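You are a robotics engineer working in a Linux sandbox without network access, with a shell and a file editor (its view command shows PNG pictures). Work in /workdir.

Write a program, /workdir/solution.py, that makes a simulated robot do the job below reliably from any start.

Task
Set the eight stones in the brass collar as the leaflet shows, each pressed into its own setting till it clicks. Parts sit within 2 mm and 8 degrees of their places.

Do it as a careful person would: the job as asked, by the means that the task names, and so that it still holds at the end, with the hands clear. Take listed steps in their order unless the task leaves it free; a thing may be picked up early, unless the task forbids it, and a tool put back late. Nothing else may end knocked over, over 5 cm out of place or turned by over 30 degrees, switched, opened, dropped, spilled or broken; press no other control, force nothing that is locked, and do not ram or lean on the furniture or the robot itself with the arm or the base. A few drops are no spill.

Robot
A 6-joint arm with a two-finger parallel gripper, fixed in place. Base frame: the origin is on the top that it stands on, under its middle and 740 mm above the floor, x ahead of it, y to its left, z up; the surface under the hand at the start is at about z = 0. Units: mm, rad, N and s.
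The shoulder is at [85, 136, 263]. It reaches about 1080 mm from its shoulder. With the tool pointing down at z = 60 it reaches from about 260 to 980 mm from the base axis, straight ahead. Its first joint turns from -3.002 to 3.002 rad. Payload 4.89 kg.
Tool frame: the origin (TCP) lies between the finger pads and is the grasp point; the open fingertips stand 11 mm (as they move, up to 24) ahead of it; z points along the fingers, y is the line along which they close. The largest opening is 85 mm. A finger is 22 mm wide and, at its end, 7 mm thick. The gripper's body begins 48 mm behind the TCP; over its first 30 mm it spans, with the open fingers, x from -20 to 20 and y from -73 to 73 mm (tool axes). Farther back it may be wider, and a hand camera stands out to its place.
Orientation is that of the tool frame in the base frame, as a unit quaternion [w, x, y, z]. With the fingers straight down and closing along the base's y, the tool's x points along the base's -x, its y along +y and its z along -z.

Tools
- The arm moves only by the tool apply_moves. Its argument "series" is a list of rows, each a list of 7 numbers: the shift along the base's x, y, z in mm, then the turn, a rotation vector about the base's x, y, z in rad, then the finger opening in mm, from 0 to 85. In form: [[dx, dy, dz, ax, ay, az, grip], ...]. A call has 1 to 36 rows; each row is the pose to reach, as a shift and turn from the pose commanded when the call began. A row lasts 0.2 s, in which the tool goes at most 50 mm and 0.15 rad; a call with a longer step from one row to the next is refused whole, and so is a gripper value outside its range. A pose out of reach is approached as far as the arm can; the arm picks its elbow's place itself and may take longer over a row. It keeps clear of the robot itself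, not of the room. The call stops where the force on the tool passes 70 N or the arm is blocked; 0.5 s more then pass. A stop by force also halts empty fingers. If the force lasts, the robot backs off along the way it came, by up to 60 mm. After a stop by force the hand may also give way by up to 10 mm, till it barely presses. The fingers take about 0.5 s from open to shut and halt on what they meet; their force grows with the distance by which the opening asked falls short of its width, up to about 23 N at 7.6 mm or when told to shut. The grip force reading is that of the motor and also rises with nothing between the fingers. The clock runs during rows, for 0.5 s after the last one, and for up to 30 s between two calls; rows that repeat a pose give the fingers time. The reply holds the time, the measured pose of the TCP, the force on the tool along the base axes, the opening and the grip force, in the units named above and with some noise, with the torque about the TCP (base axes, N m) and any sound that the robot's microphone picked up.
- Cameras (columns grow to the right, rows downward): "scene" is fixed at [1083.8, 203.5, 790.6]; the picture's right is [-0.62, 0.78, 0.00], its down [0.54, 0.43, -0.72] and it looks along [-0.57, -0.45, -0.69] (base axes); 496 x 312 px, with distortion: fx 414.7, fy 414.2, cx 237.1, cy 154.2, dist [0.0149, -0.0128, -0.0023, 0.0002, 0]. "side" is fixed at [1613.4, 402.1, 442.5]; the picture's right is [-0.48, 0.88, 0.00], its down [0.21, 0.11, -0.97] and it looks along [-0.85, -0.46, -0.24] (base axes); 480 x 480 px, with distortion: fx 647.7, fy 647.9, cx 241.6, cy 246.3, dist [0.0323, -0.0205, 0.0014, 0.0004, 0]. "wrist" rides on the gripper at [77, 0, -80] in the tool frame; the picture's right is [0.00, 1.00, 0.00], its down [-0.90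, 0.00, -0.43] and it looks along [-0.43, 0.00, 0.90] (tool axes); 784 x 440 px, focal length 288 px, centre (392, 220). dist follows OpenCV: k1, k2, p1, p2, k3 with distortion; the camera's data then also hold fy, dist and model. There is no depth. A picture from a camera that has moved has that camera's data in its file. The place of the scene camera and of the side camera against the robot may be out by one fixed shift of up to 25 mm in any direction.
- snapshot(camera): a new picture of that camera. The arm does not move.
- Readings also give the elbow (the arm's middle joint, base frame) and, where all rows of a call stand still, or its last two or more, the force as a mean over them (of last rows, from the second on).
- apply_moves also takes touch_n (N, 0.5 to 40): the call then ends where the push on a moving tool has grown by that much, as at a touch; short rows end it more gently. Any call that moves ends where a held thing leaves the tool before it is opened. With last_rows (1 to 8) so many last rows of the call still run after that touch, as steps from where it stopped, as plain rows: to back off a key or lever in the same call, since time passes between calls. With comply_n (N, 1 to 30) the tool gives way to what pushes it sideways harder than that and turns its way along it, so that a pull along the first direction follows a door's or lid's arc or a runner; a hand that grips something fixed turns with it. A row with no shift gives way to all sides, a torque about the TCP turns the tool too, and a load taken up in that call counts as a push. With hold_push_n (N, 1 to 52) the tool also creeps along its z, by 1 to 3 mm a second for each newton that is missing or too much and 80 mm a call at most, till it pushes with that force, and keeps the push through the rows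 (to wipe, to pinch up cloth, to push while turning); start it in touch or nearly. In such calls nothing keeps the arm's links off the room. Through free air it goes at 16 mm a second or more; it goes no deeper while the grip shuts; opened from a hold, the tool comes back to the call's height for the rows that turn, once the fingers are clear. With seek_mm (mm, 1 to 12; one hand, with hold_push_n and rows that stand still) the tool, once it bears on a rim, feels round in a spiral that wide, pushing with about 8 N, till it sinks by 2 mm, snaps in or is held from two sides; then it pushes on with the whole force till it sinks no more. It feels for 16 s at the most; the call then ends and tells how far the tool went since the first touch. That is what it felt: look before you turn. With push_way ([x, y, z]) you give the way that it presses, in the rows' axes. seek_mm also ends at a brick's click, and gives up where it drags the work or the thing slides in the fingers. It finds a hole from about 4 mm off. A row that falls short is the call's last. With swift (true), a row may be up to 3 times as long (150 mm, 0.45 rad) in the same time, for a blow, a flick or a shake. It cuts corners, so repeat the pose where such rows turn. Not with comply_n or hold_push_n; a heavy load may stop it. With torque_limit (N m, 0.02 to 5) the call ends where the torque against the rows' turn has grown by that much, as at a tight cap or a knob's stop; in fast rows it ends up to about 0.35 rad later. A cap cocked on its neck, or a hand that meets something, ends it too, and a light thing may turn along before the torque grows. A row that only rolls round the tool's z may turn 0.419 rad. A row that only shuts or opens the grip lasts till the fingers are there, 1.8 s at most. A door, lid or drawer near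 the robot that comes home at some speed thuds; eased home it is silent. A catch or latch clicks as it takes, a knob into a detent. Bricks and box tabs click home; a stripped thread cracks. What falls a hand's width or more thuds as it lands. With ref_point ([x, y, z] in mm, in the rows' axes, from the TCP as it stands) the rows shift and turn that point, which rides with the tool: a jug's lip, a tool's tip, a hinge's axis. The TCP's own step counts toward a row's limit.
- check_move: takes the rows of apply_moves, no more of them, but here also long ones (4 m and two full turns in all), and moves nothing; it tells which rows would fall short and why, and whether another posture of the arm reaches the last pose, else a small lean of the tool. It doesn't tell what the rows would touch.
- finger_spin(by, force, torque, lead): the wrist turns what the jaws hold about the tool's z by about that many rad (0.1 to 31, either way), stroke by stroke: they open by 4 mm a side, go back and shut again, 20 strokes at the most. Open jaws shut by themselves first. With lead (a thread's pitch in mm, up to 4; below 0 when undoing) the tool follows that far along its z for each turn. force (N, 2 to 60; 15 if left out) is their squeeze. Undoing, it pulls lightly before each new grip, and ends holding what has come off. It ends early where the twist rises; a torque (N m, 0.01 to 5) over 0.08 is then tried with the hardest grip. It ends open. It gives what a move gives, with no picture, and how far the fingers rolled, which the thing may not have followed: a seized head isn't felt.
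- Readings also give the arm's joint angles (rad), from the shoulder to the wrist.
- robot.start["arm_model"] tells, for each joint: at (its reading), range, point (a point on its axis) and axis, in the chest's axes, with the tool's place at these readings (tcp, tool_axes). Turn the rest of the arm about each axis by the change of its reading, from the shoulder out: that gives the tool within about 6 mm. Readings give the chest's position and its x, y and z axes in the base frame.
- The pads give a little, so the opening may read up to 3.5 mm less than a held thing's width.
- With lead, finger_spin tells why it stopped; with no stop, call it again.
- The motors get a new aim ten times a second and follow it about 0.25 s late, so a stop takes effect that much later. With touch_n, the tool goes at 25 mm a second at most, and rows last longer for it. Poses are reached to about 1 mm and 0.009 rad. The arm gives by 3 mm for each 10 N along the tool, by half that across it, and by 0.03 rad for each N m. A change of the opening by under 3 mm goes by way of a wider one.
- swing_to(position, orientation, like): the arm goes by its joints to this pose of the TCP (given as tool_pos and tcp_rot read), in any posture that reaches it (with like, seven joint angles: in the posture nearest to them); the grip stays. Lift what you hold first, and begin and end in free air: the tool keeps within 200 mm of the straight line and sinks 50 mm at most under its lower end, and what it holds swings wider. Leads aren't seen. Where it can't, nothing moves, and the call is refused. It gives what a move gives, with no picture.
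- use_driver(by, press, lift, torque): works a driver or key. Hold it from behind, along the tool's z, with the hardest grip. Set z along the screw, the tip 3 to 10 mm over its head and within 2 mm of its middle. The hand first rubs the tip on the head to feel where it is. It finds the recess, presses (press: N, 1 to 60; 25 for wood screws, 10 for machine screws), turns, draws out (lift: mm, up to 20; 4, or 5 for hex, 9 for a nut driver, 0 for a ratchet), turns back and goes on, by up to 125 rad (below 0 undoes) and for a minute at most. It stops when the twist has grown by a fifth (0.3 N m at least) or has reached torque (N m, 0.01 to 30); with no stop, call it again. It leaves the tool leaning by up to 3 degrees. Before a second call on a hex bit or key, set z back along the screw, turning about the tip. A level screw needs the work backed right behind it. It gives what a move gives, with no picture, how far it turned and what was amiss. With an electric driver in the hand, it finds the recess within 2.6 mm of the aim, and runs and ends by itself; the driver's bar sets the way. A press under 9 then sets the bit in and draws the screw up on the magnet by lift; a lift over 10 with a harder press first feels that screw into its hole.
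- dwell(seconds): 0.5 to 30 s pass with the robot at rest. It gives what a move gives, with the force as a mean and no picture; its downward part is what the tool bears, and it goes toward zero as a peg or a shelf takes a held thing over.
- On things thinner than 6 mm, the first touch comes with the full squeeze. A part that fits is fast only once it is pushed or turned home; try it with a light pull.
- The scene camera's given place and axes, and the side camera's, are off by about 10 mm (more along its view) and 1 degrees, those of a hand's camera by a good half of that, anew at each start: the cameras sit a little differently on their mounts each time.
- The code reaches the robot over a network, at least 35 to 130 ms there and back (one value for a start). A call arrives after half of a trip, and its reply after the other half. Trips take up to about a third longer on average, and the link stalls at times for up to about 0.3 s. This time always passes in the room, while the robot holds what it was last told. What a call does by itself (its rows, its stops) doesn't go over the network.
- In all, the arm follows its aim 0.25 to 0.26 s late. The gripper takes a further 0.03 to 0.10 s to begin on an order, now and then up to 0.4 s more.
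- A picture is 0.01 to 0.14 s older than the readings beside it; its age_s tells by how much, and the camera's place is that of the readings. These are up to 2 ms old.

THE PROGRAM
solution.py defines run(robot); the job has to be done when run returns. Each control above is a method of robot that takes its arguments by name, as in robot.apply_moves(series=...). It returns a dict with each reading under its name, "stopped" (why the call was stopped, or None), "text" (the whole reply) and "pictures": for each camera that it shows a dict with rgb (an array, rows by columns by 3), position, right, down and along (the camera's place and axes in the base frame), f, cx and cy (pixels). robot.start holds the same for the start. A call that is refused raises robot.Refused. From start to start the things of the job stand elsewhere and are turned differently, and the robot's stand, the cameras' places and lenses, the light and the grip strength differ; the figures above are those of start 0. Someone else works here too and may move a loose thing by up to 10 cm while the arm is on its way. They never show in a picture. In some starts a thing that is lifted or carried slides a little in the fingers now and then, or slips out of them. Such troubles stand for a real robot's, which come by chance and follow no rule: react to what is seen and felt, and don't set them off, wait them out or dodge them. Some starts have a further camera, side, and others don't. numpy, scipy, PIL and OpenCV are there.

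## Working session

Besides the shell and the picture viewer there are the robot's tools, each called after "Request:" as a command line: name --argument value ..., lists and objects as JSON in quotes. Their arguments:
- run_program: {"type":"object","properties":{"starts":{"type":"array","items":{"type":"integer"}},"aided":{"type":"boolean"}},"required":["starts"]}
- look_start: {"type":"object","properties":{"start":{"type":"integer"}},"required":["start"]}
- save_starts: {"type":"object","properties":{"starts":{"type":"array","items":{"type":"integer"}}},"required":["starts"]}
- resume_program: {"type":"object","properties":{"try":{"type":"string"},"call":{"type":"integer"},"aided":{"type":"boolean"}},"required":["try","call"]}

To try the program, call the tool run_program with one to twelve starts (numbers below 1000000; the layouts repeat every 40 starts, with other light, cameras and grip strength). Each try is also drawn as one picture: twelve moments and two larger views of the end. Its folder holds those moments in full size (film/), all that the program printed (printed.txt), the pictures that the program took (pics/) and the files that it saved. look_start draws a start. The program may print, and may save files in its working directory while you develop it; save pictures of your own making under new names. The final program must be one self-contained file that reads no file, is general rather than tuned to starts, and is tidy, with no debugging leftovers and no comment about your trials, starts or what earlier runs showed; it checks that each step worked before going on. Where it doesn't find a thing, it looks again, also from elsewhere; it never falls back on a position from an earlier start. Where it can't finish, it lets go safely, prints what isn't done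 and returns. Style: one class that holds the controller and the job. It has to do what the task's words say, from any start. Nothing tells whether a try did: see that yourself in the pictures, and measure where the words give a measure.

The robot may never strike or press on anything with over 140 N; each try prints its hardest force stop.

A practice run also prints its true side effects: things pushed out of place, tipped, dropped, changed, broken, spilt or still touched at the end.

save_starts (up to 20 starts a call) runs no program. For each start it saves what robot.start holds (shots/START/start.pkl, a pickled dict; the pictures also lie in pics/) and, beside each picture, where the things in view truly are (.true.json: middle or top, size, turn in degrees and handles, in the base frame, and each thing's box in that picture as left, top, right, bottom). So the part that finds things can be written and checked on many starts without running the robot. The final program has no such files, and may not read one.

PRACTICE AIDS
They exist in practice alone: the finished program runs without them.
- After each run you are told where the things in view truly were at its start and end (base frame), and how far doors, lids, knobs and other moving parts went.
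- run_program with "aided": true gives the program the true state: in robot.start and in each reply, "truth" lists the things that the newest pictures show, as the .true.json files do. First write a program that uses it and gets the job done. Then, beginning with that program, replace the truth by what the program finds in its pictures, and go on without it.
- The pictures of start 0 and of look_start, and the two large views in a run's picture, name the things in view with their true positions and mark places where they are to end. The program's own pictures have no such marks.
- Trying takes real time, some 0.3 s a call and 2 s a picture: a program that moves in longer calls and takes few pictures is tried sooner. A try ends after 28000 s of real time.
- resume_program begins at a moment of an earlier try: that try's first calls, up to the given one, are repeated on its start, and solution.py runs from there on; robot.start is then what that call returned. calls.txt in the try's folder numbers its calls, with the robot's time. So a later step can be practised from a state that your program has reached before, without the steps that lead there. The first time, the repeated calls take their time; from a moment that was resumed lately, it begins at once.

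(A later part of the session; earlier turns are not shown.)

View /workdir/dev/o.png

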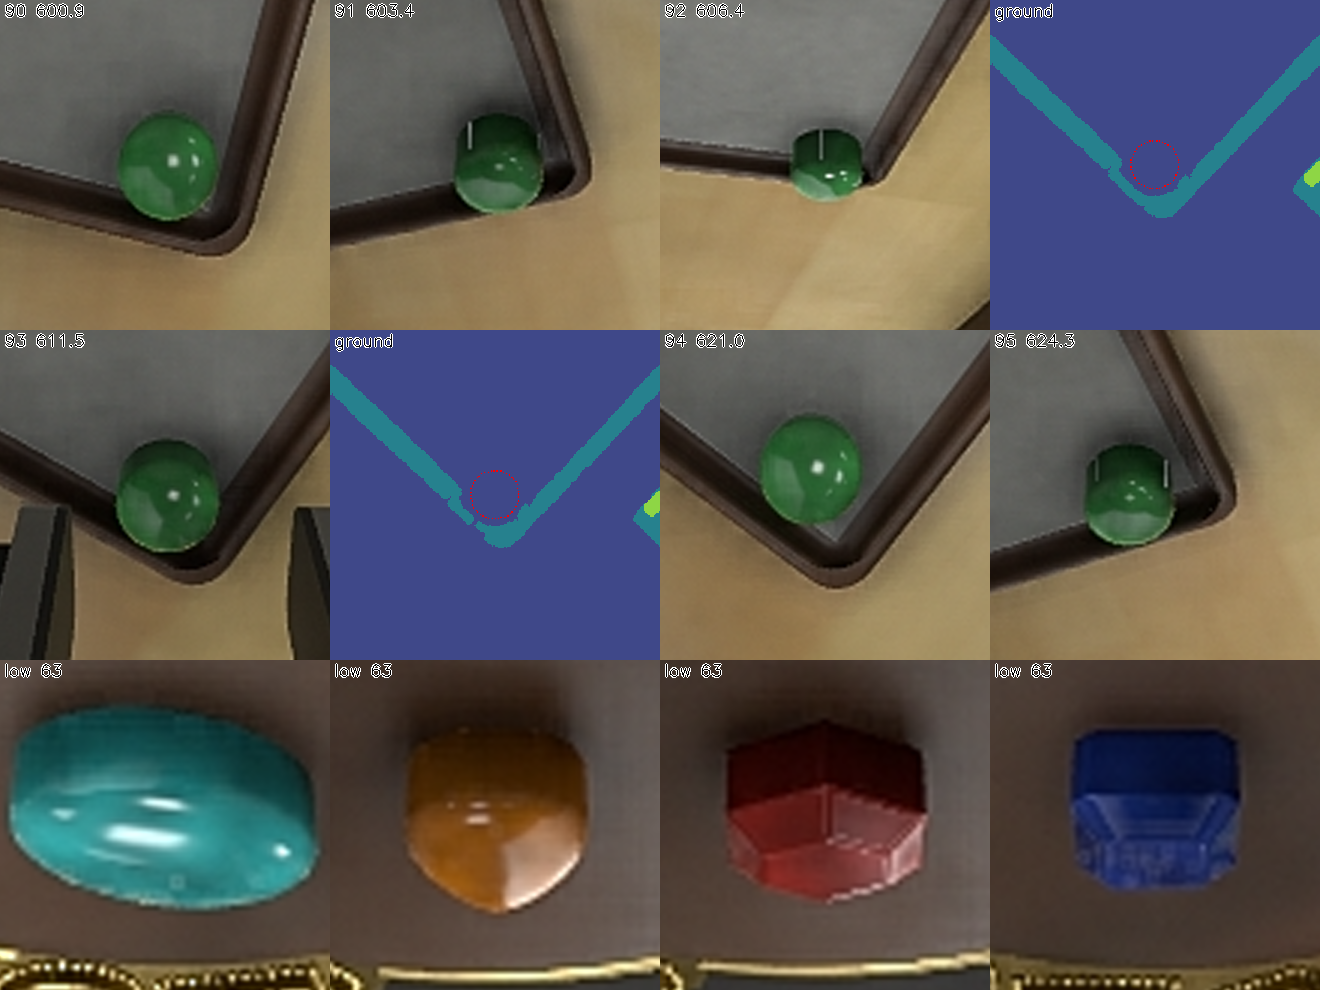

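```bash
cd /workdir; ls; wc -l src/*; cat src/build.sh; cat src/a_model.py
```

```text
dev
pics
runs
shots
solution.py
src
start0
    307 src/a_model.py
    310 src/b_vision.py
      1 src/boards.pkl
      4 src/build.sh
    738 src/c_job.py
     89 src/d_debug.py
   5550 src/o.png
     12 src/t_b.py
     16 src/t_off.py
   7027 total
#!/bin/sh
cd /workdir/src
if [ "$1" = final ]; then cat a_model.py b_vision.py c_job.py > ../solution.py; else cat a_model.py b_vision.py c_job.py d_debug.py $1 > ../solution.py; fi
python -m py_compile ../solution.py && rm -rf ../__pycache__
"""Sets the eight stones in the brass collar, in the order of the leaflet.

Lengths are in mm, angles in rad and forces in N. A pose is a 4 x 4 matrix. The board's frame has
its origin on the table under the board's middle, with y toward the pendant.
"""
from itertools import product
from types import SimpleNamespace

import cv2
import numpy as np
from numpy.linalg import inv, norm
from scipy import ndimage
from scipy.spatial.transform import Rotation


# ---------------------------------------------------------------------------------- geometry

def frame(position=(0, 0, 0), turn=(0, 0, 0)):
    pose = np.eye(4)
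    pose[:3, :3] = cv2.Rodrigues(np.array(turn, float))[0]
    pose[:3, 3] = position
    return pose


def level(x, y, z, yaw):
    return frame((x, y, z), (0, 0, yaw))


def spun(yaw):
    return level(0, 0, 0, yaw)


def raised(pose, by):
    return frame((0, 0, by)) @ pose


def apply(pose, points):
    points = np.asarray(points, float)
    return points @ pose[:3, :points.shape[-1]].T + pose[:3, 3]


def turn_between(start, end):
    return Rotation.from_matrix(end[:3, :3] @ start[:3, :3].T).as_rotvec()


def gap_between(one, other):
    """Distance of two poses, seen from above."""
    return norm(one[:2, 3] - other[:2, 3])


def yaw_of(pose):
    return np.arctan2(pose[1, 0], pose[0, 0])


def tilt_of(pose):
    return np.arccos(np.clip(pose[2, 2], -1, 1))


def unit(vectors):
    return vectors / np.maximum(norm(vectors, axis=-1, keepdims=True), 1e-9)


def ellipse(a, b, taper=0.0):
    t = np.arange(48) * np.pi / 24
    return np.c_[a * np.cos(t) * (1 - taper * np.sin(t)), b * np.sin(t)]


def grid(span, step):
    """Points of a square raster about the origin; rows run along y."""
    line = np.arange(-span, span + step / 2, step)
    return np.dstack(np.meshgrid(line, line))


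def look_up(raster, step, points):
    """Values of a square raster about the origin; its border holds for all beyond it."""
    last = len(raster) - 1
    index = np.rint(points[..., :2] / step + last / 2).astype(int).clip(0, last)
    return raster[index[..., 1], index[..., 0]]


def disc(radius):
    return (norm(grid(int(radius), 1), axis=2) <= radius + 0.2).astype(np.uint8)


def box_distance(points, low, high):
    return norm(np.maximum(np.maximum(np.subtract(low, points), points - high), 0), axis=-1)


def robust_fit(residual, x, sigma, rounds=5):
    """Fits x to pixel residuals that hold outliers, with a normal prior about zero."""
    sigma = np.asarray(sigma, float)
    steps = np.diag(np.minimum(sigma, 1) * 1e-3)
    for _ in range(rounds):
        r = residual(x)
        if not len(r):
            break
        slopes = np.stack([(residual(x + h) - r) / h.sum() for h in steps], 1)
        scale = max(0.3, 1.5 * np.median(np.abs(r)))
        weighted = slopes.T / (4 * (scale ** 2 + r ** 2))
        x = x - np.linalg.solve(weighted @ slopes + np.diag(sigma ** -2), weighted @ r + x / sigma ** 2)
    return x


TOOL_DOWN = frame(turn=(0, np.pi, 0))


# ---------------------------------------------------------------------------------- the things

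FELT_Z, SEAT_Z, NECK_Z, BEZEL_Z, WALL_Z = 14.0, 16.4, 19.2, 20.2, 21.8
TRAY_Z, TRAY_RIM_Z = 4.0, 9.3
STONE_HEIGHT, GIRDLE_Z = 13.1, 4.8
NECK_CENTRE, NECK_RADIUS = (0, -42.65), 62.7
BOARD_HALF = (104.8, 124.0)
LEAFLET_HALF, LEAFLET_HEIGHT, LEAFLET_LEAN = 210.0, 265.0, 0.47
PEGBOARD_Y, PEGBOARD_Z, PACKS_Y, PACKS_Z = -405.0, 440.0, -295.0, 95.0

# Rings of a stone as (scale of its outline, height).
DOME = [(1, 0.6), (1, 9.0)] + [(np.cos(t), 9 + 4.3 * np.sin(t)) for t in np.radians([20, 40, 55, 70, 82])]
CROWN = [(1, 0.6), (1, 8.6), (0.6, 13.0)]
TURNED_OVER = frame((0, 0, 2 * GIRDLE_Z), (0, np.pi, 0))


def girdle_grip(outline, yaw, symmetry, flats):
    """Where upright fingers, turned by yaw, close on a stone; square grips are those that line it up."""
    x, y, _ = apply(spun(-yaw), outline).T
    near, far, width = x[y < y.min() + 0.05].mean(), x[y > y.max() - 0.05].mean(), np.ptp(y)
    return SimpleNamespace(pose=level(0, 0, GIRDLE_Z, yaw) @ frame(((near + far) / 2, y.min() + width / 2, 0)) @ TOOL_DOWN,
                           width=width, depth=np.ptp(x), skew=abs(far - near) / width,
                           square=abs(np.sin((yaw + np.pi / 2 - flats) * max(symmetry, 2) / 2)) < 0.01)


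def stone_model(outline, rings, places, symmetry, flats):
    """A stone's own axes are the collar's when it is set; flats is a direction across its flat sides."""
    solid = np.vstack([np.c_[outline * scale, np.full(len(outline), z)] for scale, z in rings])
    yaws, middle = np.arange(12) * np.pi / 6, frame((0, 0, -STONE_HEIGHT / 2))
    rolls = np.arange(4 if symmetry == 1 else 2 if symmetry < 12 else 1) * np.pi / max(symmetry, 2)
    return SimpleNamespace(outline=outline, solid=solid, places=places, symmetry=symmetry,
                           upright=[spun(yaw) @ middle for yaw in yaws[:max(12 // symmetry, 1)]],
                           tumbled=[spun(yaw) @ frame(turn=(0, over * np.pi / 4, 0)) @ spun(roll - flats) @ middle
                                    for yaw, over, roll in product(yaws, (1, 2, 3), rolls)],
                           grips=[girdle_grip(outline, k * np.pi / 12, symmetry, flats) for k in range(24)])


# In the order of the leaflet's steps.
STONES = {
    "turquoise": stone_model(ellipse(14.8, 19.83), DOME, [(0, 46.4)], 2, 0),
    "amber": stone_model(ellipse(10.42, 13.8, 0.31), DOME, [(0, 89.35)], 1, 0),
    "coral": stone_model(ellipse(13.63, 13.63)[::8], CROWN, [(37.24, 33.84), (-37.24, 33.84)], 6, np.pi / 2),
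    "lapis": stone_model(np.vstack([apply(spun(k * np.pi / 2), [(12.58, -1.24), (12.58, 1.24)])[:, :2]
                                    for k in range(4)]), CROWN, [(64.0, 10.25), (-64.0, 10.25)], 4, np.pi / 4),
    "jade": stone_model(ellipse(8.82, 8.82), DOME, [(75.3, -18.8), (-75.3, -18.8)], 24, 0),
}


def underside(kind, pose):
    """Height of a stone's lowest point."""
    return min(apply(pose, STONES[kind].solid)[:, 2].min(), pose[2, 3])


# The outer edge of the collar's right half, from the pendant's tip on.
COLLAR_EDGE = np.array([
    (0, 108.8), (2.2, 108.5), (5.0, 107.3), (7.4, 105.6), (8.5, 104.5), (12.8, 98.5), (13.6, 97.2), (15.5, 91.5),
    (16.2, 88.6), (16.3, 84.1), (14.7, 78.3), (12.1, 74.7), (9.8, 72.7), (9.2, 71.3), (9.4, 69.7), (10.2, 68.4),
    (13.6, 65.5), (17.1, 60.6), (17.8, 59.3), (20.1, 52.2), (20.5, 49.1), (21.3, 47.8), (22.8, 47.2), (24.4, 47.4),
    (27.7, 50.4), (29.1, 51.0), (44.1, 51.1), (46.9, 50.3), (49.0, 48.3), (54.2, 40.9), (56.2, 35.3), (56.3, 33.8),
    (55.7, 29.3), (56.6, 28.0), (58.1, 27.3), (64.0, 28.5), (67.0, 28.1), (68.3, 27.5), (75.6, 22.2), (81.7, 13.7),
    (82.5, 10.8), (82.0, 7.9), (80.7, 5.3), (76.4, -0.8), (76.2, -2.5), (77.1, -3.9), (82.7, -6.3), (86.1, -9.2),
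    (88.5, -13.0), (89.6, -17.3), (89.7, -20.3), (87.9, -25.9), (86.1, -28.3), (82.5, -31.1)])


def collar_outline():
    """Points along the outer and inner edges of the collar's plate, and their outward normals."""
    length = np.r_[0, np.cumsum(norm(np.diff(COLLAR_EDGE, axis=0), axis=1))]
    marks = np.arange(0.75, length[-1], 1.5)
    before, outer, after = (np.stack([np.interp(marks + d, length, c) for c in COLLAR_EDGE.T], 1)
                            for d in (-0.5, 0, 0.5))
    arc = np.arange(0.012, 1.3, 0.024)
    radial = np.c_[np.sin(arc), np.cos(arc)]
    points = np.vstack([outer, NECK_CENTRE + NECK_RADIUS * radial])
    normals = np.vstack([unit(after - before)[:, ::-1] * (-1, 1), -radial])
    return np.vstack([points, points * (-1, 1)]), np.vstack([normals, normals * (-1, 1)])


def board_raster():
    """The board from above: height, and the brightness and yellowness by which it is recognised."""
    x, y = np.moveaxis(grid(170, BOARD_STEP), 2, 0)
    x = np.abs(x)
    neck = np.hypot(x, y - NECK_CENTRE[1])

    def inside(polygon, grow=0.0):
        corners = np.rint((polygon + 170) / BOARD_STEP).astype(np.int32)
        mask = cv2.fillPoly(np.zeros(x.shape, np.uint8), [corners], 1)
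        return cv2.dilate(mask | mask[:, ::-1], disc(grow / BOARD_STEP)) > 0

    raster = np.zeros(x.shape + (3,), np.float32)
    raster[:] = 0, 1, 0.9
    raster[(x < 127) & (np.abs(y + 1.5) < 12.5)] = 3.5, 0.8, 0.4
    raster[np.hypot(x - 118, y + 2) < 6] = 7.5, 0.8, 0.4
    raster[(x < BOARD_HALF[0]) & (np.abs(y) < BOARD_HALF[1])] = WALL_Z, 0.1, 0.4
    raster[(x < BOARD_HALF[0] - 9.7) & (np.abs(y) < BOARD_HALF[1] - 10)] = FELT_Z, 0.1, 0.15
    raster[inside(np.vstack([COLLAR_EDGE, (70, -35), (0, -35)]))] = SEAT_Z, 0.9, 1.5
    raster[((neck < 69) & (y < -33)) | (np.hypot(x - 19.2, y - 88) < 3.2)] = NECK_Z, 0.6, 0.8
    raster[neck < NECK_RADIUS] = NECK_Z, 0.45, 0.3
    for stone in STONES.values():
        raster[inside(stone.outline + stone.places[0], 3)] = BEZEL_Z, 0.9, 1.5
    return raster


BOARD_STEP = 0.5
BOARD = board_raster()
OUTLINE, OUTLINE_NORMALS = collar_outline()


# ---------------------------------------------------------------------------------- the robot

SHOULDER = np.array([60.0, 0, 263])
UPPER_ARM, FOREARM, ARM_OFFSET, WRIST_LINK, TOOL_LENGTH = 425.0, 392.0, 134.0, 100.0, 242.0
JOINT_LOW = np.array([-2.9, -1.6, 0.15, -1.1, 0.4, -3.0])
JOINT_HIGH = np.array([2.9, 1.9, 2.8, 4.7, 2.74, 3.0])
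STAND_PLATE, STAND_FOOT = ((-220, -210, 70), (160, 210, 102)), ((-220, -130, 0), (115, 130, 70))
CAMERA = frame((77, 0, -80), (0, -np.radians(25.5), 0)) @ spun(np.pi / 2)
HAND_SPHERES = np.array([(0, 45, -25, 17), (0, -45, -25, 17), (0, 53, -62, 22), (0, -53, -62, 22), (0, 0, -62, 24),
                         (0, 0, -105, 42), (0, 0, -150, 45), (0, 0, -195, 42), (0, 0, -250, 50), (80, 0, -90, 30)])


def tool_pose(position, yaw, lean=0.0):
    """Fingers down, then leaned about the line along which they close."""
    return level(*position, yaw) @ TOOL_DOWN @ frame(turn=(0, lean, 0))


def posture(tool):
    """Joint angles and spheres (x, y, z, radius) round the arm, or None if it cannot take the pose."""
    wrist = tool[:3, 3] - TOOL_LENGTH * tool[:3, 2] - SHOULDER
    reach = np.hypot(*wrist[:2])
    if reach <= ARM_OFFSET:
        return None
    pan = np.arctan2(wrist[1], wrist[0]) - np.arcsin(ARM_OFFSET / reach)
    ahead, left = np.array([np.cos(pan), np.sin(pan), 0]), np.array([-np.sin(pan), np.cos(pan), 0])
    link = unit(np.cross(tool[:3, 2], left))
    end = wrist - WRIST_LINK * link - ARM_OFFSET * left
    cosine = (end @ end - UPPER_ARM ** 2 - FOREARM ** 2) / (2 * UPPER_ARM * FOREARM)
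    if abs(cosine) >= 1:
        return None
    bend = np.arccos(cosine)
    lift = np.arctan2(end @ ahead, end[2]) - np.arctan2(FOREARM * np.sin(bend), UPPER_ARM + FOREARM * cosine)
    joints = np.array([pan, lift, bend, lift + bend + np.arctan2(link[2], link @ ahead),
                       np.arccos(tool[:3, 2] @ left), np.arctan2(left @ tool[:3, 0], left @ tool[:3, 1])])
    if (joints < JOINT_LOW).any() or (joints > JOINT_HIGH).any():
        return None
    elbow = UPPER_ARM * (np.sin(lift) * ahead + (0, 0, np.cos(lift)))
    centres = np.vstack([end + ARM_OFFSET * left - 55 * link, end + np.outer((-15, 60, 150), left),
                         np.linspace(end, elbow, 7)[1:], np.linspace(elbow, elbow / 2, 3) + ARM_OFFSET * left])
    return joints, np.c_[centres + SHOULDER, [48] * 9 + [65] * 4]


def tip_ahead(opening):
    """How far the fingertips stand ahead of the TCP."""
    return np.sqrt(57.5 ** 2 - (opening / 2 - 5.5) ** 2) - 33


def finger_hulls(opening):
    """Corners of the convex parts of the hand that its camera sees, in the tool frame."""
    tip, half = tip_ahead(opening), opening / 2
    parts = ([(11, half, half + 7, tip), (11, half, half + 7, tip - 38)],
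             [(8, half + 6, half + 10, tip - 9), (14, half, half + 14, tip - 38)],
             [(14, half - 1, half + 34, tip - 39), (20, min(half, 8), 78, -62), (38, 0, 70, -85)])
    return [np.array([(x, side * y, z) for wide, inner, outer, z in part for x in (wide, -wide) for y in (inner, outer)])
            for side in (1, -1) for part in parts]


def finger_points(shut, opening):
    """Points on the underside of the room that the fingers sweep between two openings."""
    tip, outer = tip_ahead(shut), opening / 2 + 7
    across = np.linspace(shut / 2 + 1, outer, 7)
    points = [(x, y, tip) for x in np.linspace(-11, 11, 12) for y in across]
    points += [(x, y, tip - up) for x in (-11, 11) for y in across[::2] for up in (3, 6, 10, 15, 22, 30)]
    points += [(x, outer + 2 + up / 8, tip - up) for x in np.linspace(-9, 9, 7) for up in (8, 14, 22)]
    return np.vstack([points, np.multiply(points, (1, -1, 1))])


def path_between(start, end, arc=False, pace=40.0):
    """Poses from start to end, straight or round the base; the wrist turns the way its joint allows."""
    def split(pose):
        axis = np.cross((0, 0, -1), pose[:3, 2])
        tilt = unit(axis) * np.arctan2(norm(axis), -pose[2, 2])
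        x, y, z = pose[:3, 3] - SHOULDER
        place = (np.hypot(x, y), np.arctan2(y, x), z) if arc else (x, y, z)
        return np.r_[place, tilt, yaw_of(frame(turn=-tilt) @ pose @ TOOL_DOWN)]

    def join(values):
        a, b, z = values[:3]
        place = (a * np.cos(b), a * np.sin(b), z) if arc else (a, b, z)
        return frame(SHOULDER + place, values[3:6]) @ spun(values[6]) @ TOOL_DOWN

    first, last = split(start), split(end)
    arms = posture(start), posture(end)
    wanted = 0.0
    if all(arms):
        change = arms[1][0] - arms[0][0]
        wanted = change[0] - change[5]
    last[6] += 2 * np.pi * np.round((wanted - last[6] + first[6]) / (2 * np.pi))
    probes = np.array([join(values)[:3, 3] for values in np.linspace(first, last, 9)])
    length = 8 * norm(np.diff(probes, axis=0), axis=1).max()
    count = int(max(length / pace, (norm(last[3:6] - first[3:6]) + abs(last[6] - first[6])) / 0.135)) + 1
    return [join(values) for values in np.linspace(first, last, count + 1)[1:]]
```

```bash
cd /workdir; cat src/b_vision.py
```

```text
# ---------------------------------------------------------------------------------- pictures

# Tints as lines in the plane of (log red / green, log blue / green), in a light that gives the table WOOD.
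WOOD, TINT_STEP = np.array([0.17, -0.38]), 0.01
STONE_TINTS = {
    "turquoise": [(-0.65, -0.03), (-1.2, -0.03)],
    "amber": [(0.45, -0.68), (0.52, -1.1), (0.6, -2)],
    "coral": [(0.85, -0.12), (1.4, -0.3)],
    "lapis": [(-0.13, 0.52), (-0.4, 0.85)],
    "jade": [(-0.38, -0.45), (-0.7, -0.7)],
}
OTHER_TINTS = {
    "grey and wood": [(-0.25, 0.12), (0, 0), (0.15, -0.38), (0.25, -0.55)],
    "brass": [(0.12, -0.6), (0.24, -1), (0.33, -2)],
    "dark wood": [(0.1, -0.08), (0.38, -0.28), (0.5, -0.42)],
}
VIEW_SLIP = 0.6                         # pixels by which a view may disagree with the others
FREE_STONE = (4, 4, 4, 0.2, 0.2, 0.5)   # shifts and turns by which a guess at a stone's pose may be out


def cue_tables():
    """For each kind of stone, by how much a tint is nearer to its own than to any other."""
    far = {}
    for name, line in {**STONE_TINTS, **OTHER_TINTS}.items():
        corners = np.rint((np.array(line) + 2) / TINT_STEP).astype(np.int32)
        plane = cv2.polylines(np.ones(grid(2, TINT_STEP).shape[:2], np.uint8), [corners], False, 0)
        far[name] = cv2.distanceTransform(plane, cv2.DIST_L2, cv2.DIST_MASK_PRECISE) * TINT_STEP
    return {kind: np.min([far[other] for other in far if other != kind], 0) - far[kind] for kind in STONES}


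CUES = cue_tables()


def make_view(picture, mount=None, opening=None):
    """A pinhole view. With a mount, the error of the hand camera's given pose, it is a view from the hand."""
    rgb = np.ascontiguousarray(picture["rgb"])
    lens = np.array([[picture["f"], 0, picture["cx"]], [0, picture.get("fy", picture["f"]), picture["cy"]], [0, 0, 1]])
    if np.any(picture.get("dist", 0)):
        rgb = cv2.undistort(rgb, lens, np.array(picture["dist"], float))
    axes = np.array([picture["right"], picture["down"], picture["along"]], float).T
    given = frame(picture["position"], Rotation.from_matrix(axes).as_rotvec())
    rgb = rgb.astype(np.float32)
    logs = np.log(cv2.GaussianBlur(rgb, (0, 0), 0.7) + 8)
    tint, light = logs[..., ::2] - logs[..., 1:2], np.log(rgb[..., 0] + rgb[..., 1] + 30)
    wood = (np.abs(tint - WOOD) < (0.25, 0.2)).all(2) & (light > np.median(light))
    if wood.mean() > 0.05:
        tint += WOOD - np.median(tint[wood], axis=0)
    view = SimpleNamespace(rgb=rgb, lens=lens, given=given, camera=given, tool=None, tint=tint, light=light,
                           cues={}, hand=np.zeros(light.shape, bool))
    if mount is not None:
        view.tool, view.camera = given @ inv(CAMERA), given @ mount
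        view.hand = cover(view, [apply(view.tool, part) for part in finger_hulls(opening)], 2)
    return view


def project(view, points, camera=None):
    seen = apply(inv(view.camera if camera is None else camera), points)
    return seen[..., :2] / np.maximum(seen[..., 2:], 1) * np.diag(view.lens)[:2] + view.lens[:2, 2]


def onto_plane(view, pixel, z):
    ray = view.camera[:3, :3] @ inv(view.lens) @ np.r_[pixel, 1]
    return view.camera[:3, 3] + ray * (z - view.camera[2, 3]) / min(ray[2], -1e-3)


def cover(view, solids, grow=0):
    """The pixels that these convex solids hide."""
    mask = np.zeros(view.rgb.shape[:2], np.uint8)
    for solid in solids:
        pixels = np.rint(project(view, solid).clip(-2e4, 2e4)).astype(np.int32)
        cv2.fillConvexPoly(mask, cv2.convexHull(pixels), 1)
    return cv2.dilate(mask, disc(grow)) > 0


def sample(image, pixels, kind=cv2.INTER_LINEAR):
    pixels = pixels.astype(np.float32)
    return cv2.remap(image, pixels[..., 0], pixels[..., 1], kind, borderMode=cv2.BORDER_REPLICATE)


def in_sight(hidden, pixels):
    index = np.rint(pixels).astype(int)
    inner = index.clip(3, np.array(hidden.shape[::-1]) - 4)
    return (index == inner).all(-1) & ~hidden[inner[..., 1], inner[..., 0]]


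def colour_cue(view, kind):
    """Above zero where a pixel's tint is nearer to that of this kind than to any other."""
    if kind not in view.cues:
        view.cues[kind] = sample(CUES[kind], (view.tint + 2) / TINT_STEP)
    return view.cues[kind]


def tidy_mask(mask, gaps, specks):
    mask = cv2.morphologyEx(mask.astype(np.uint8), cv2.MORPH_CLOSE, disc(gaps))
    return cv2.morphologyEx(mask, cv2.MORPH_OPEN, disc(specks)) > 0


def rim_mask(view):
    """Pixels that have the dark reddish brown of a tray's rim, which no shadow has."""
    redness = (view.tint - WOOD) @ (1, 0.6)
    return tidy_mask((redness > 0.11) & (view.light < np.percentile(view.light, 80) - 0.3), 2, 2)


def stone_mask(view):
    return tidy_mask(np.max([colour_cue(view, kind) for kind in STONES], 0) > 0.03, 3, 4)


def carve(views, masks, hidden, points):
    """Which points lie within the mask in every view that shows them, and are shown by one at least."""
    seen = free = False
    for view, mask, hides in zip(views, masks, hidden):
        pixels = project(view, points)
        seen, free = seen | in_sight(hides, pixels), free | in_sight(hides | mask, pixels)
    return seen & ~free


def find_edges(view, pixels, normals, cue, reach):
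    """Along each normal, where the cue falls most steeply, refined on the picture itself, and how steeply."""
    offsets = np.arange(-reach - 2, reach + 2.1, 0.25)
    lines = pixels[:, None] + normals[:, None] * offsets[:, None]

    def peak(score):
        best = score[:, 1:-1].argmax(1) + 1
        a, b, c = (score[np.arange(len(best)), best + k] for k in (-1, 0, 1))
        return offsets[best] + 0.25 * np.clip(0.5 * (a - c) / np.minimum(a - 2 * b + c, -1e-9), -1, 1), b

    fall = -4 * ndimage.gaussian_filter1d(sample(cue, lines, cv2.INTER_CUBIC), 3, axis=1, order=1)
    rough, strength = peak(fall * (np.abs(offsets) <= reach))
    linear = sample(view.rgb, lines, cv2.INTER_CUBIC).clip(0) ** 1.8
    change = norm(ndimage.gaussian_filter1d(linear, 2, axis=1, order=1), axis=2)
    near = offsets - rough[:, None]
    fine, _ = peak(change * np.exp(-near ** 2 / 8) * (np.abs(near) < 2))
    return pixels + normals * fine[:, None], strength * (np.abs(rough) < reach - 0.2)


def misfit(view, points, edges, normals, camera=None):
    return ((project(view, points, camera) - edges) * normals).sum(1)


def silhouette(view, solid):
    """Weights on the solid's corners that give points along its outline in a view, and outward normals."""
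    pixels = project(view, solid)
    ring = cv2.convexHull(pixels.astype(np.float32), returnPoints=False)[:, 0]
    ring = np.r_[ring, ring[0]]
    sides = np.diff(pixels[ring], axis=0)
    length = np.r_[0, np.cumsum(norm(sides, axis=1))]
    side, part = np.divmod(np.interp(np.linspace(0, length[-1], 90, endpoint=False), length, range(len(ring))), 1)
    side, corners = side.astype(int), np.eye(len(solid))
    weights = corners[ring[side]] * (1 - part[:, None]) + corners[ring[side + 1]] * part[:, None]
    return weights, unit(sides[side])[:, ::-1] * (1, -1)


def fit_stone(kind, views, pose, sigma, reaches=(5, 2.5, 2), axes=np.eye(4)):
    """Fits a stone to its outlines; sigma bounds its shift and turn along the given axes.

    Returns its pose and, for the worst view, the share of its visible outline that lies on an edge.
    """
    solid = STONES[kind].solid
    pivot = axes.copy()
    pivot[:3, 3] = apply(pose, (0, 0, STONE_HEIGHT / 2))
    local = inv(pivot) @ pose

    def placed(x):
        return pivot @ frame(x[:3], x[3:6]) @ local

    def residuals(x):
        pose = placed(x)
        return [misfit(view, apply(pose, points), edges + slip, normals)
                for (view, points, edges, normals), slip in zip(found, x[6:].reshape(-1, 2))]

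    x, sigma = np.zeros(6 + 2 * len(views)), np.r_[sigma, [VIEW_SLIP] * 2 * len(views)]
    for reach in reaches:
        found, visible = [], []
        for view, slip in zip(views, x[6:].reshape(-1, 2)):
            weights, normals = silhouette(view, apply(placed(x), solid))
            points = weights @ solid
            pixels = project(view, apply(placed(x), points)) - slip
            edges, strength = find_edges(view, pixels, normals, colour_cue(view, kind), reach)
            free = in_sight(view.hand, pixels)
            use = free & (strength > 0.03)
            found.append((view, points[use], edges[use], normals[use]))
            visible.append(max(free.sum(), 25))
        x = robust_fit(lambda x: np.concatenate(residuals(x)), x, sigma)
    return placed(x), min((np.abs(r) < 0.7).sum() / count for r, count in zip(residuals(x), visible))


def refit_stone(kind, views, pose, floors):
    """Refines a stone's pose and its quality. Unless a tilt fits clearly better it lies flat, on a floor near by."""
    pose, quality = fit_stone(kind, views, pose, (3, 3, 4, 0.15, 0.15, 0.2), (6, 3, 2))
    if tilt_of(pose) < 0.3:
        x, y, z = apply(pose, (0, 0, GIRDLE_Z)) - (0, 0, GIRDLE_Z)
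        floor = floors[np.abs(floors - z).argmin()]
        z, play = (floor, 0.02) if abs(floor - z) < 2.5 else (z, 3)
        flat, flat_quality = fit_stone(kind, views, level(x, y, z, yaw_of(pose)), (3, 3, play, 1e-3, 1e-3, 0.2), (3, 2))
        if tilt_of(pose) < 0.08 or flat_quality > quality - 0.12:
            return flat, max(flat_quality, quality)
    return pose, quality


def measure_stone(kind, views, place):
    """Pose and quality of a stone that the first of two views shows toward this place, however it lies."""
    eye = views[0].camera[:3, 3]
    ray = eye + np.outer((np.arange(5, 45) - eye[2]) / (place[2] - eye[2]), place - eye)
    blob = cv2.GaussianBlur((colour_cue(views[1], kind) > 0).astype(np.float32), (0, 0), 10)
    middle = frame(ray[sample(blob, project(views[1], ray)[None]).argmax()])
    best = None, -1
    for rests, doubt in ((STONES[kind].upright, 0), (STONES[kind].tumbled, 0.1)):
        fits = [fit_stone(kind, views, middle @ rest, FREE_STONE, (7, 4, 2)) for rest in rests]
        pose, quality = max(fits, key=lambda fit: fit[1])
        if quality - doubt > best[1]:
            best = pose, quality
        if quality > 0.75:
            break
    return best


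def which_way_up(kind, views, pose, floors):
    """From above, a stone has the same outlines face down as face up; its height and a low view tell them apart."""
    def likelihood(guess):
        guess, _ = fit_stone(kind, views, guess, FREE_STONE, (4, 3, 2))
        quality = np.mean([fit_stone(kind, [view], guess, [0.02] * 6, (2,))[1] for view in (*views, views[-1])])
        bottom = underside(kind, guess) - 0.7
        afloat = abs(bottom - np.clip(bottom, floors.min(), floors.max()))
        return quality - 0.03 * tilt_of(guess) / np.pi - np.clip(0.1 * (afloat - 1), 0, 0.25), guess

    return max(likelihood(pose), likelihood(pose @ TURNED_OVER), key=lambda fit: fit[0])[1]


def collar_edges(view, collar, reach, hidden):
    """Points of the collar's outline, where they are seen, and the outline's normals there."""
    pixels = project(view, apply(collar, OUTLINE))
    along = project(view, apply(collar, OUTLINE + 0.1 * OUTLINE_NORMALS[:, ::-1] * (-1, 1))) - pixels
    normals = unit(along)[:, ::-1] * (-1, 1)
    edges, strength = find_edges(view, pixels, normals, view.light, reach)
    use = in_sight(hidden, pixels) & (strength > 0.08)
    return OUTLINE[use], edges[use], normals[use]


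def match_board(view, centre, span, yaws, step):
    """The likeliest pose of the board within a square of the table, and its score from 0 to 1."""
    def detail(image):
        return cv2.GaussianBlur(image, (0, 0), 0.8) - cv2.GaussianBlur(image, (0, 0), 30 / step)

    spots = grid(span + 150, step) + centre
    pixels = project(view, apply(frame((0, 0, SEAT_Z)), spots))
    seen = in_sight(view.hand, pixels)
    top = sample(np.dstack([view.light, -2.5 * view.tint[..., 1]]), pixels)
    top[~seen] = np.median(top[seen], axis=0) if seen.any() else 0
    top = detail(top)
    square = grid(150, step)
    half = len(square) // 2
    usable = cv2.blur(seen.astype(np.float32), (half, half))[half:, half:] > 0.6
    best = 0.0, np.eye(4)
    for yaw in yaws:
        template = np.ascontiguousarray(look_up(BOARD, BOARD_STEP, apply(spun(-yaw), square))[..., 1:])
        score = cv2.matchTemplate(top, detail(template), cv2.TM_CCOEFF_NORMED)
        score *= usable[:len(score), :len(score)]
        row, column = np.unravel_index(score.argmax(), score.shape)
        if score[row, column] > best[0]:
            best = score[row, column], level(*(spots[row, column] - square[0, 0]), 0, yaw)
    return best


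def leaflet_card(half=LEAFLET_HALF):
    """Corners of the leaflet's card; its frame lies in the middle of its foot and it faces +y."""
    return np.array([(x, -z * np.tan(LEAFLET_LEAN), z) for x in (-half, half) for z in (0, LEAFLET_HEIGHT)])


def match_leaflet(views, board):
    """The pose at which the card's foot and sides best part white paper from wood, and that contrast."""
    slope = np.array([0, -np.tan(LEAFLET_LEAN), 1])
    foot = np.outer(np.linspace(-195, 195, 20), (1, 0, 0))
    sides = np.array([(x, 0, 0) + z * slope for x in (-LEAFLET_HALF, LEAFLET_HALF) for z in (12, 25, 40, 60, 80)])
    inward = np.sign(sides[:, :1]) * (-8, 0, 0)
    pairs = np.array([np.vstack([foot + 9 * slope, sides + inward]), np.vstack([foot + (0, 8, 0), sides - inward])])
    papers = [cv2.GaussianBlur(np.exp(-(norm(view.tint - (0.04, -0.1), axis=2) / 0.2) ** 2)
                               * (view.light > np.percentile(view.light, 60) - 0.45), (0, 0), 1) for view in views]
    shifts = np.array(list(product(np.arange(-200, 201, 8.0), np.arange(-330, -109, 4.0), [0])))
    best = 0.0, None
    for yaw in np.radians(np.arange(-24, 25, 1.5)):
        points = apply(board, apply(spun(yaw), pairs)[:, None] + shifts[:, None])
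        total, count = 0, 0
        for view, paper in zip(views, papers):
            pixels = project(view, points)
            seen = in_sight(view.hand, pixels).all(0)
            total = total + seen * (sample(paper, pixels[0]) - sample(paper, pixels[1]))
            count = count + seen
        score = (total / np.maximum(count, 1)).mean(1)
        if score.max() > best[0]:
            best = score.max(), board @ level(*shifts[score.argmax()], yaw)
    return best


def colour_patches(view, kind, hidden):
    """Patches that have the tint and about the size of such a stone, as (place, trust)."""
    cue = colour_cue(view, kind)
    mask = cv2.morphologyEx(((cue > 0) & ~hidden).astype(np.uint8), cv2.MORPH_OPEN, np.ones((2, 2), np.uint8))
    mask = cv2.morphologyEx(mask, cv2.MORPH_CLOSE, disc(2))
    count, labels, stats, centres = cv2.connectedComponentsWithStats(mask)
    patches = []
    for k in np.flatnonzero(stats[1:count, cv2.CC_STAT_AREA] >= 12) + 1:
        place = onto_plane(view, centres[k], STONE_HEIGHT / 2 + 1)
        shape = cover(view, [STONES[kind].solid + place - (0, 0, STONE_HEIGHT / 2)])
        patch = labels == k
        overlap = (patch & shape).sum() / (patch | shape).sum()
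        if overlap > 0.25:
            patches.append((place, min(cue[patch].mean(), 0.2) * 5 * overlap))
    return patches
```

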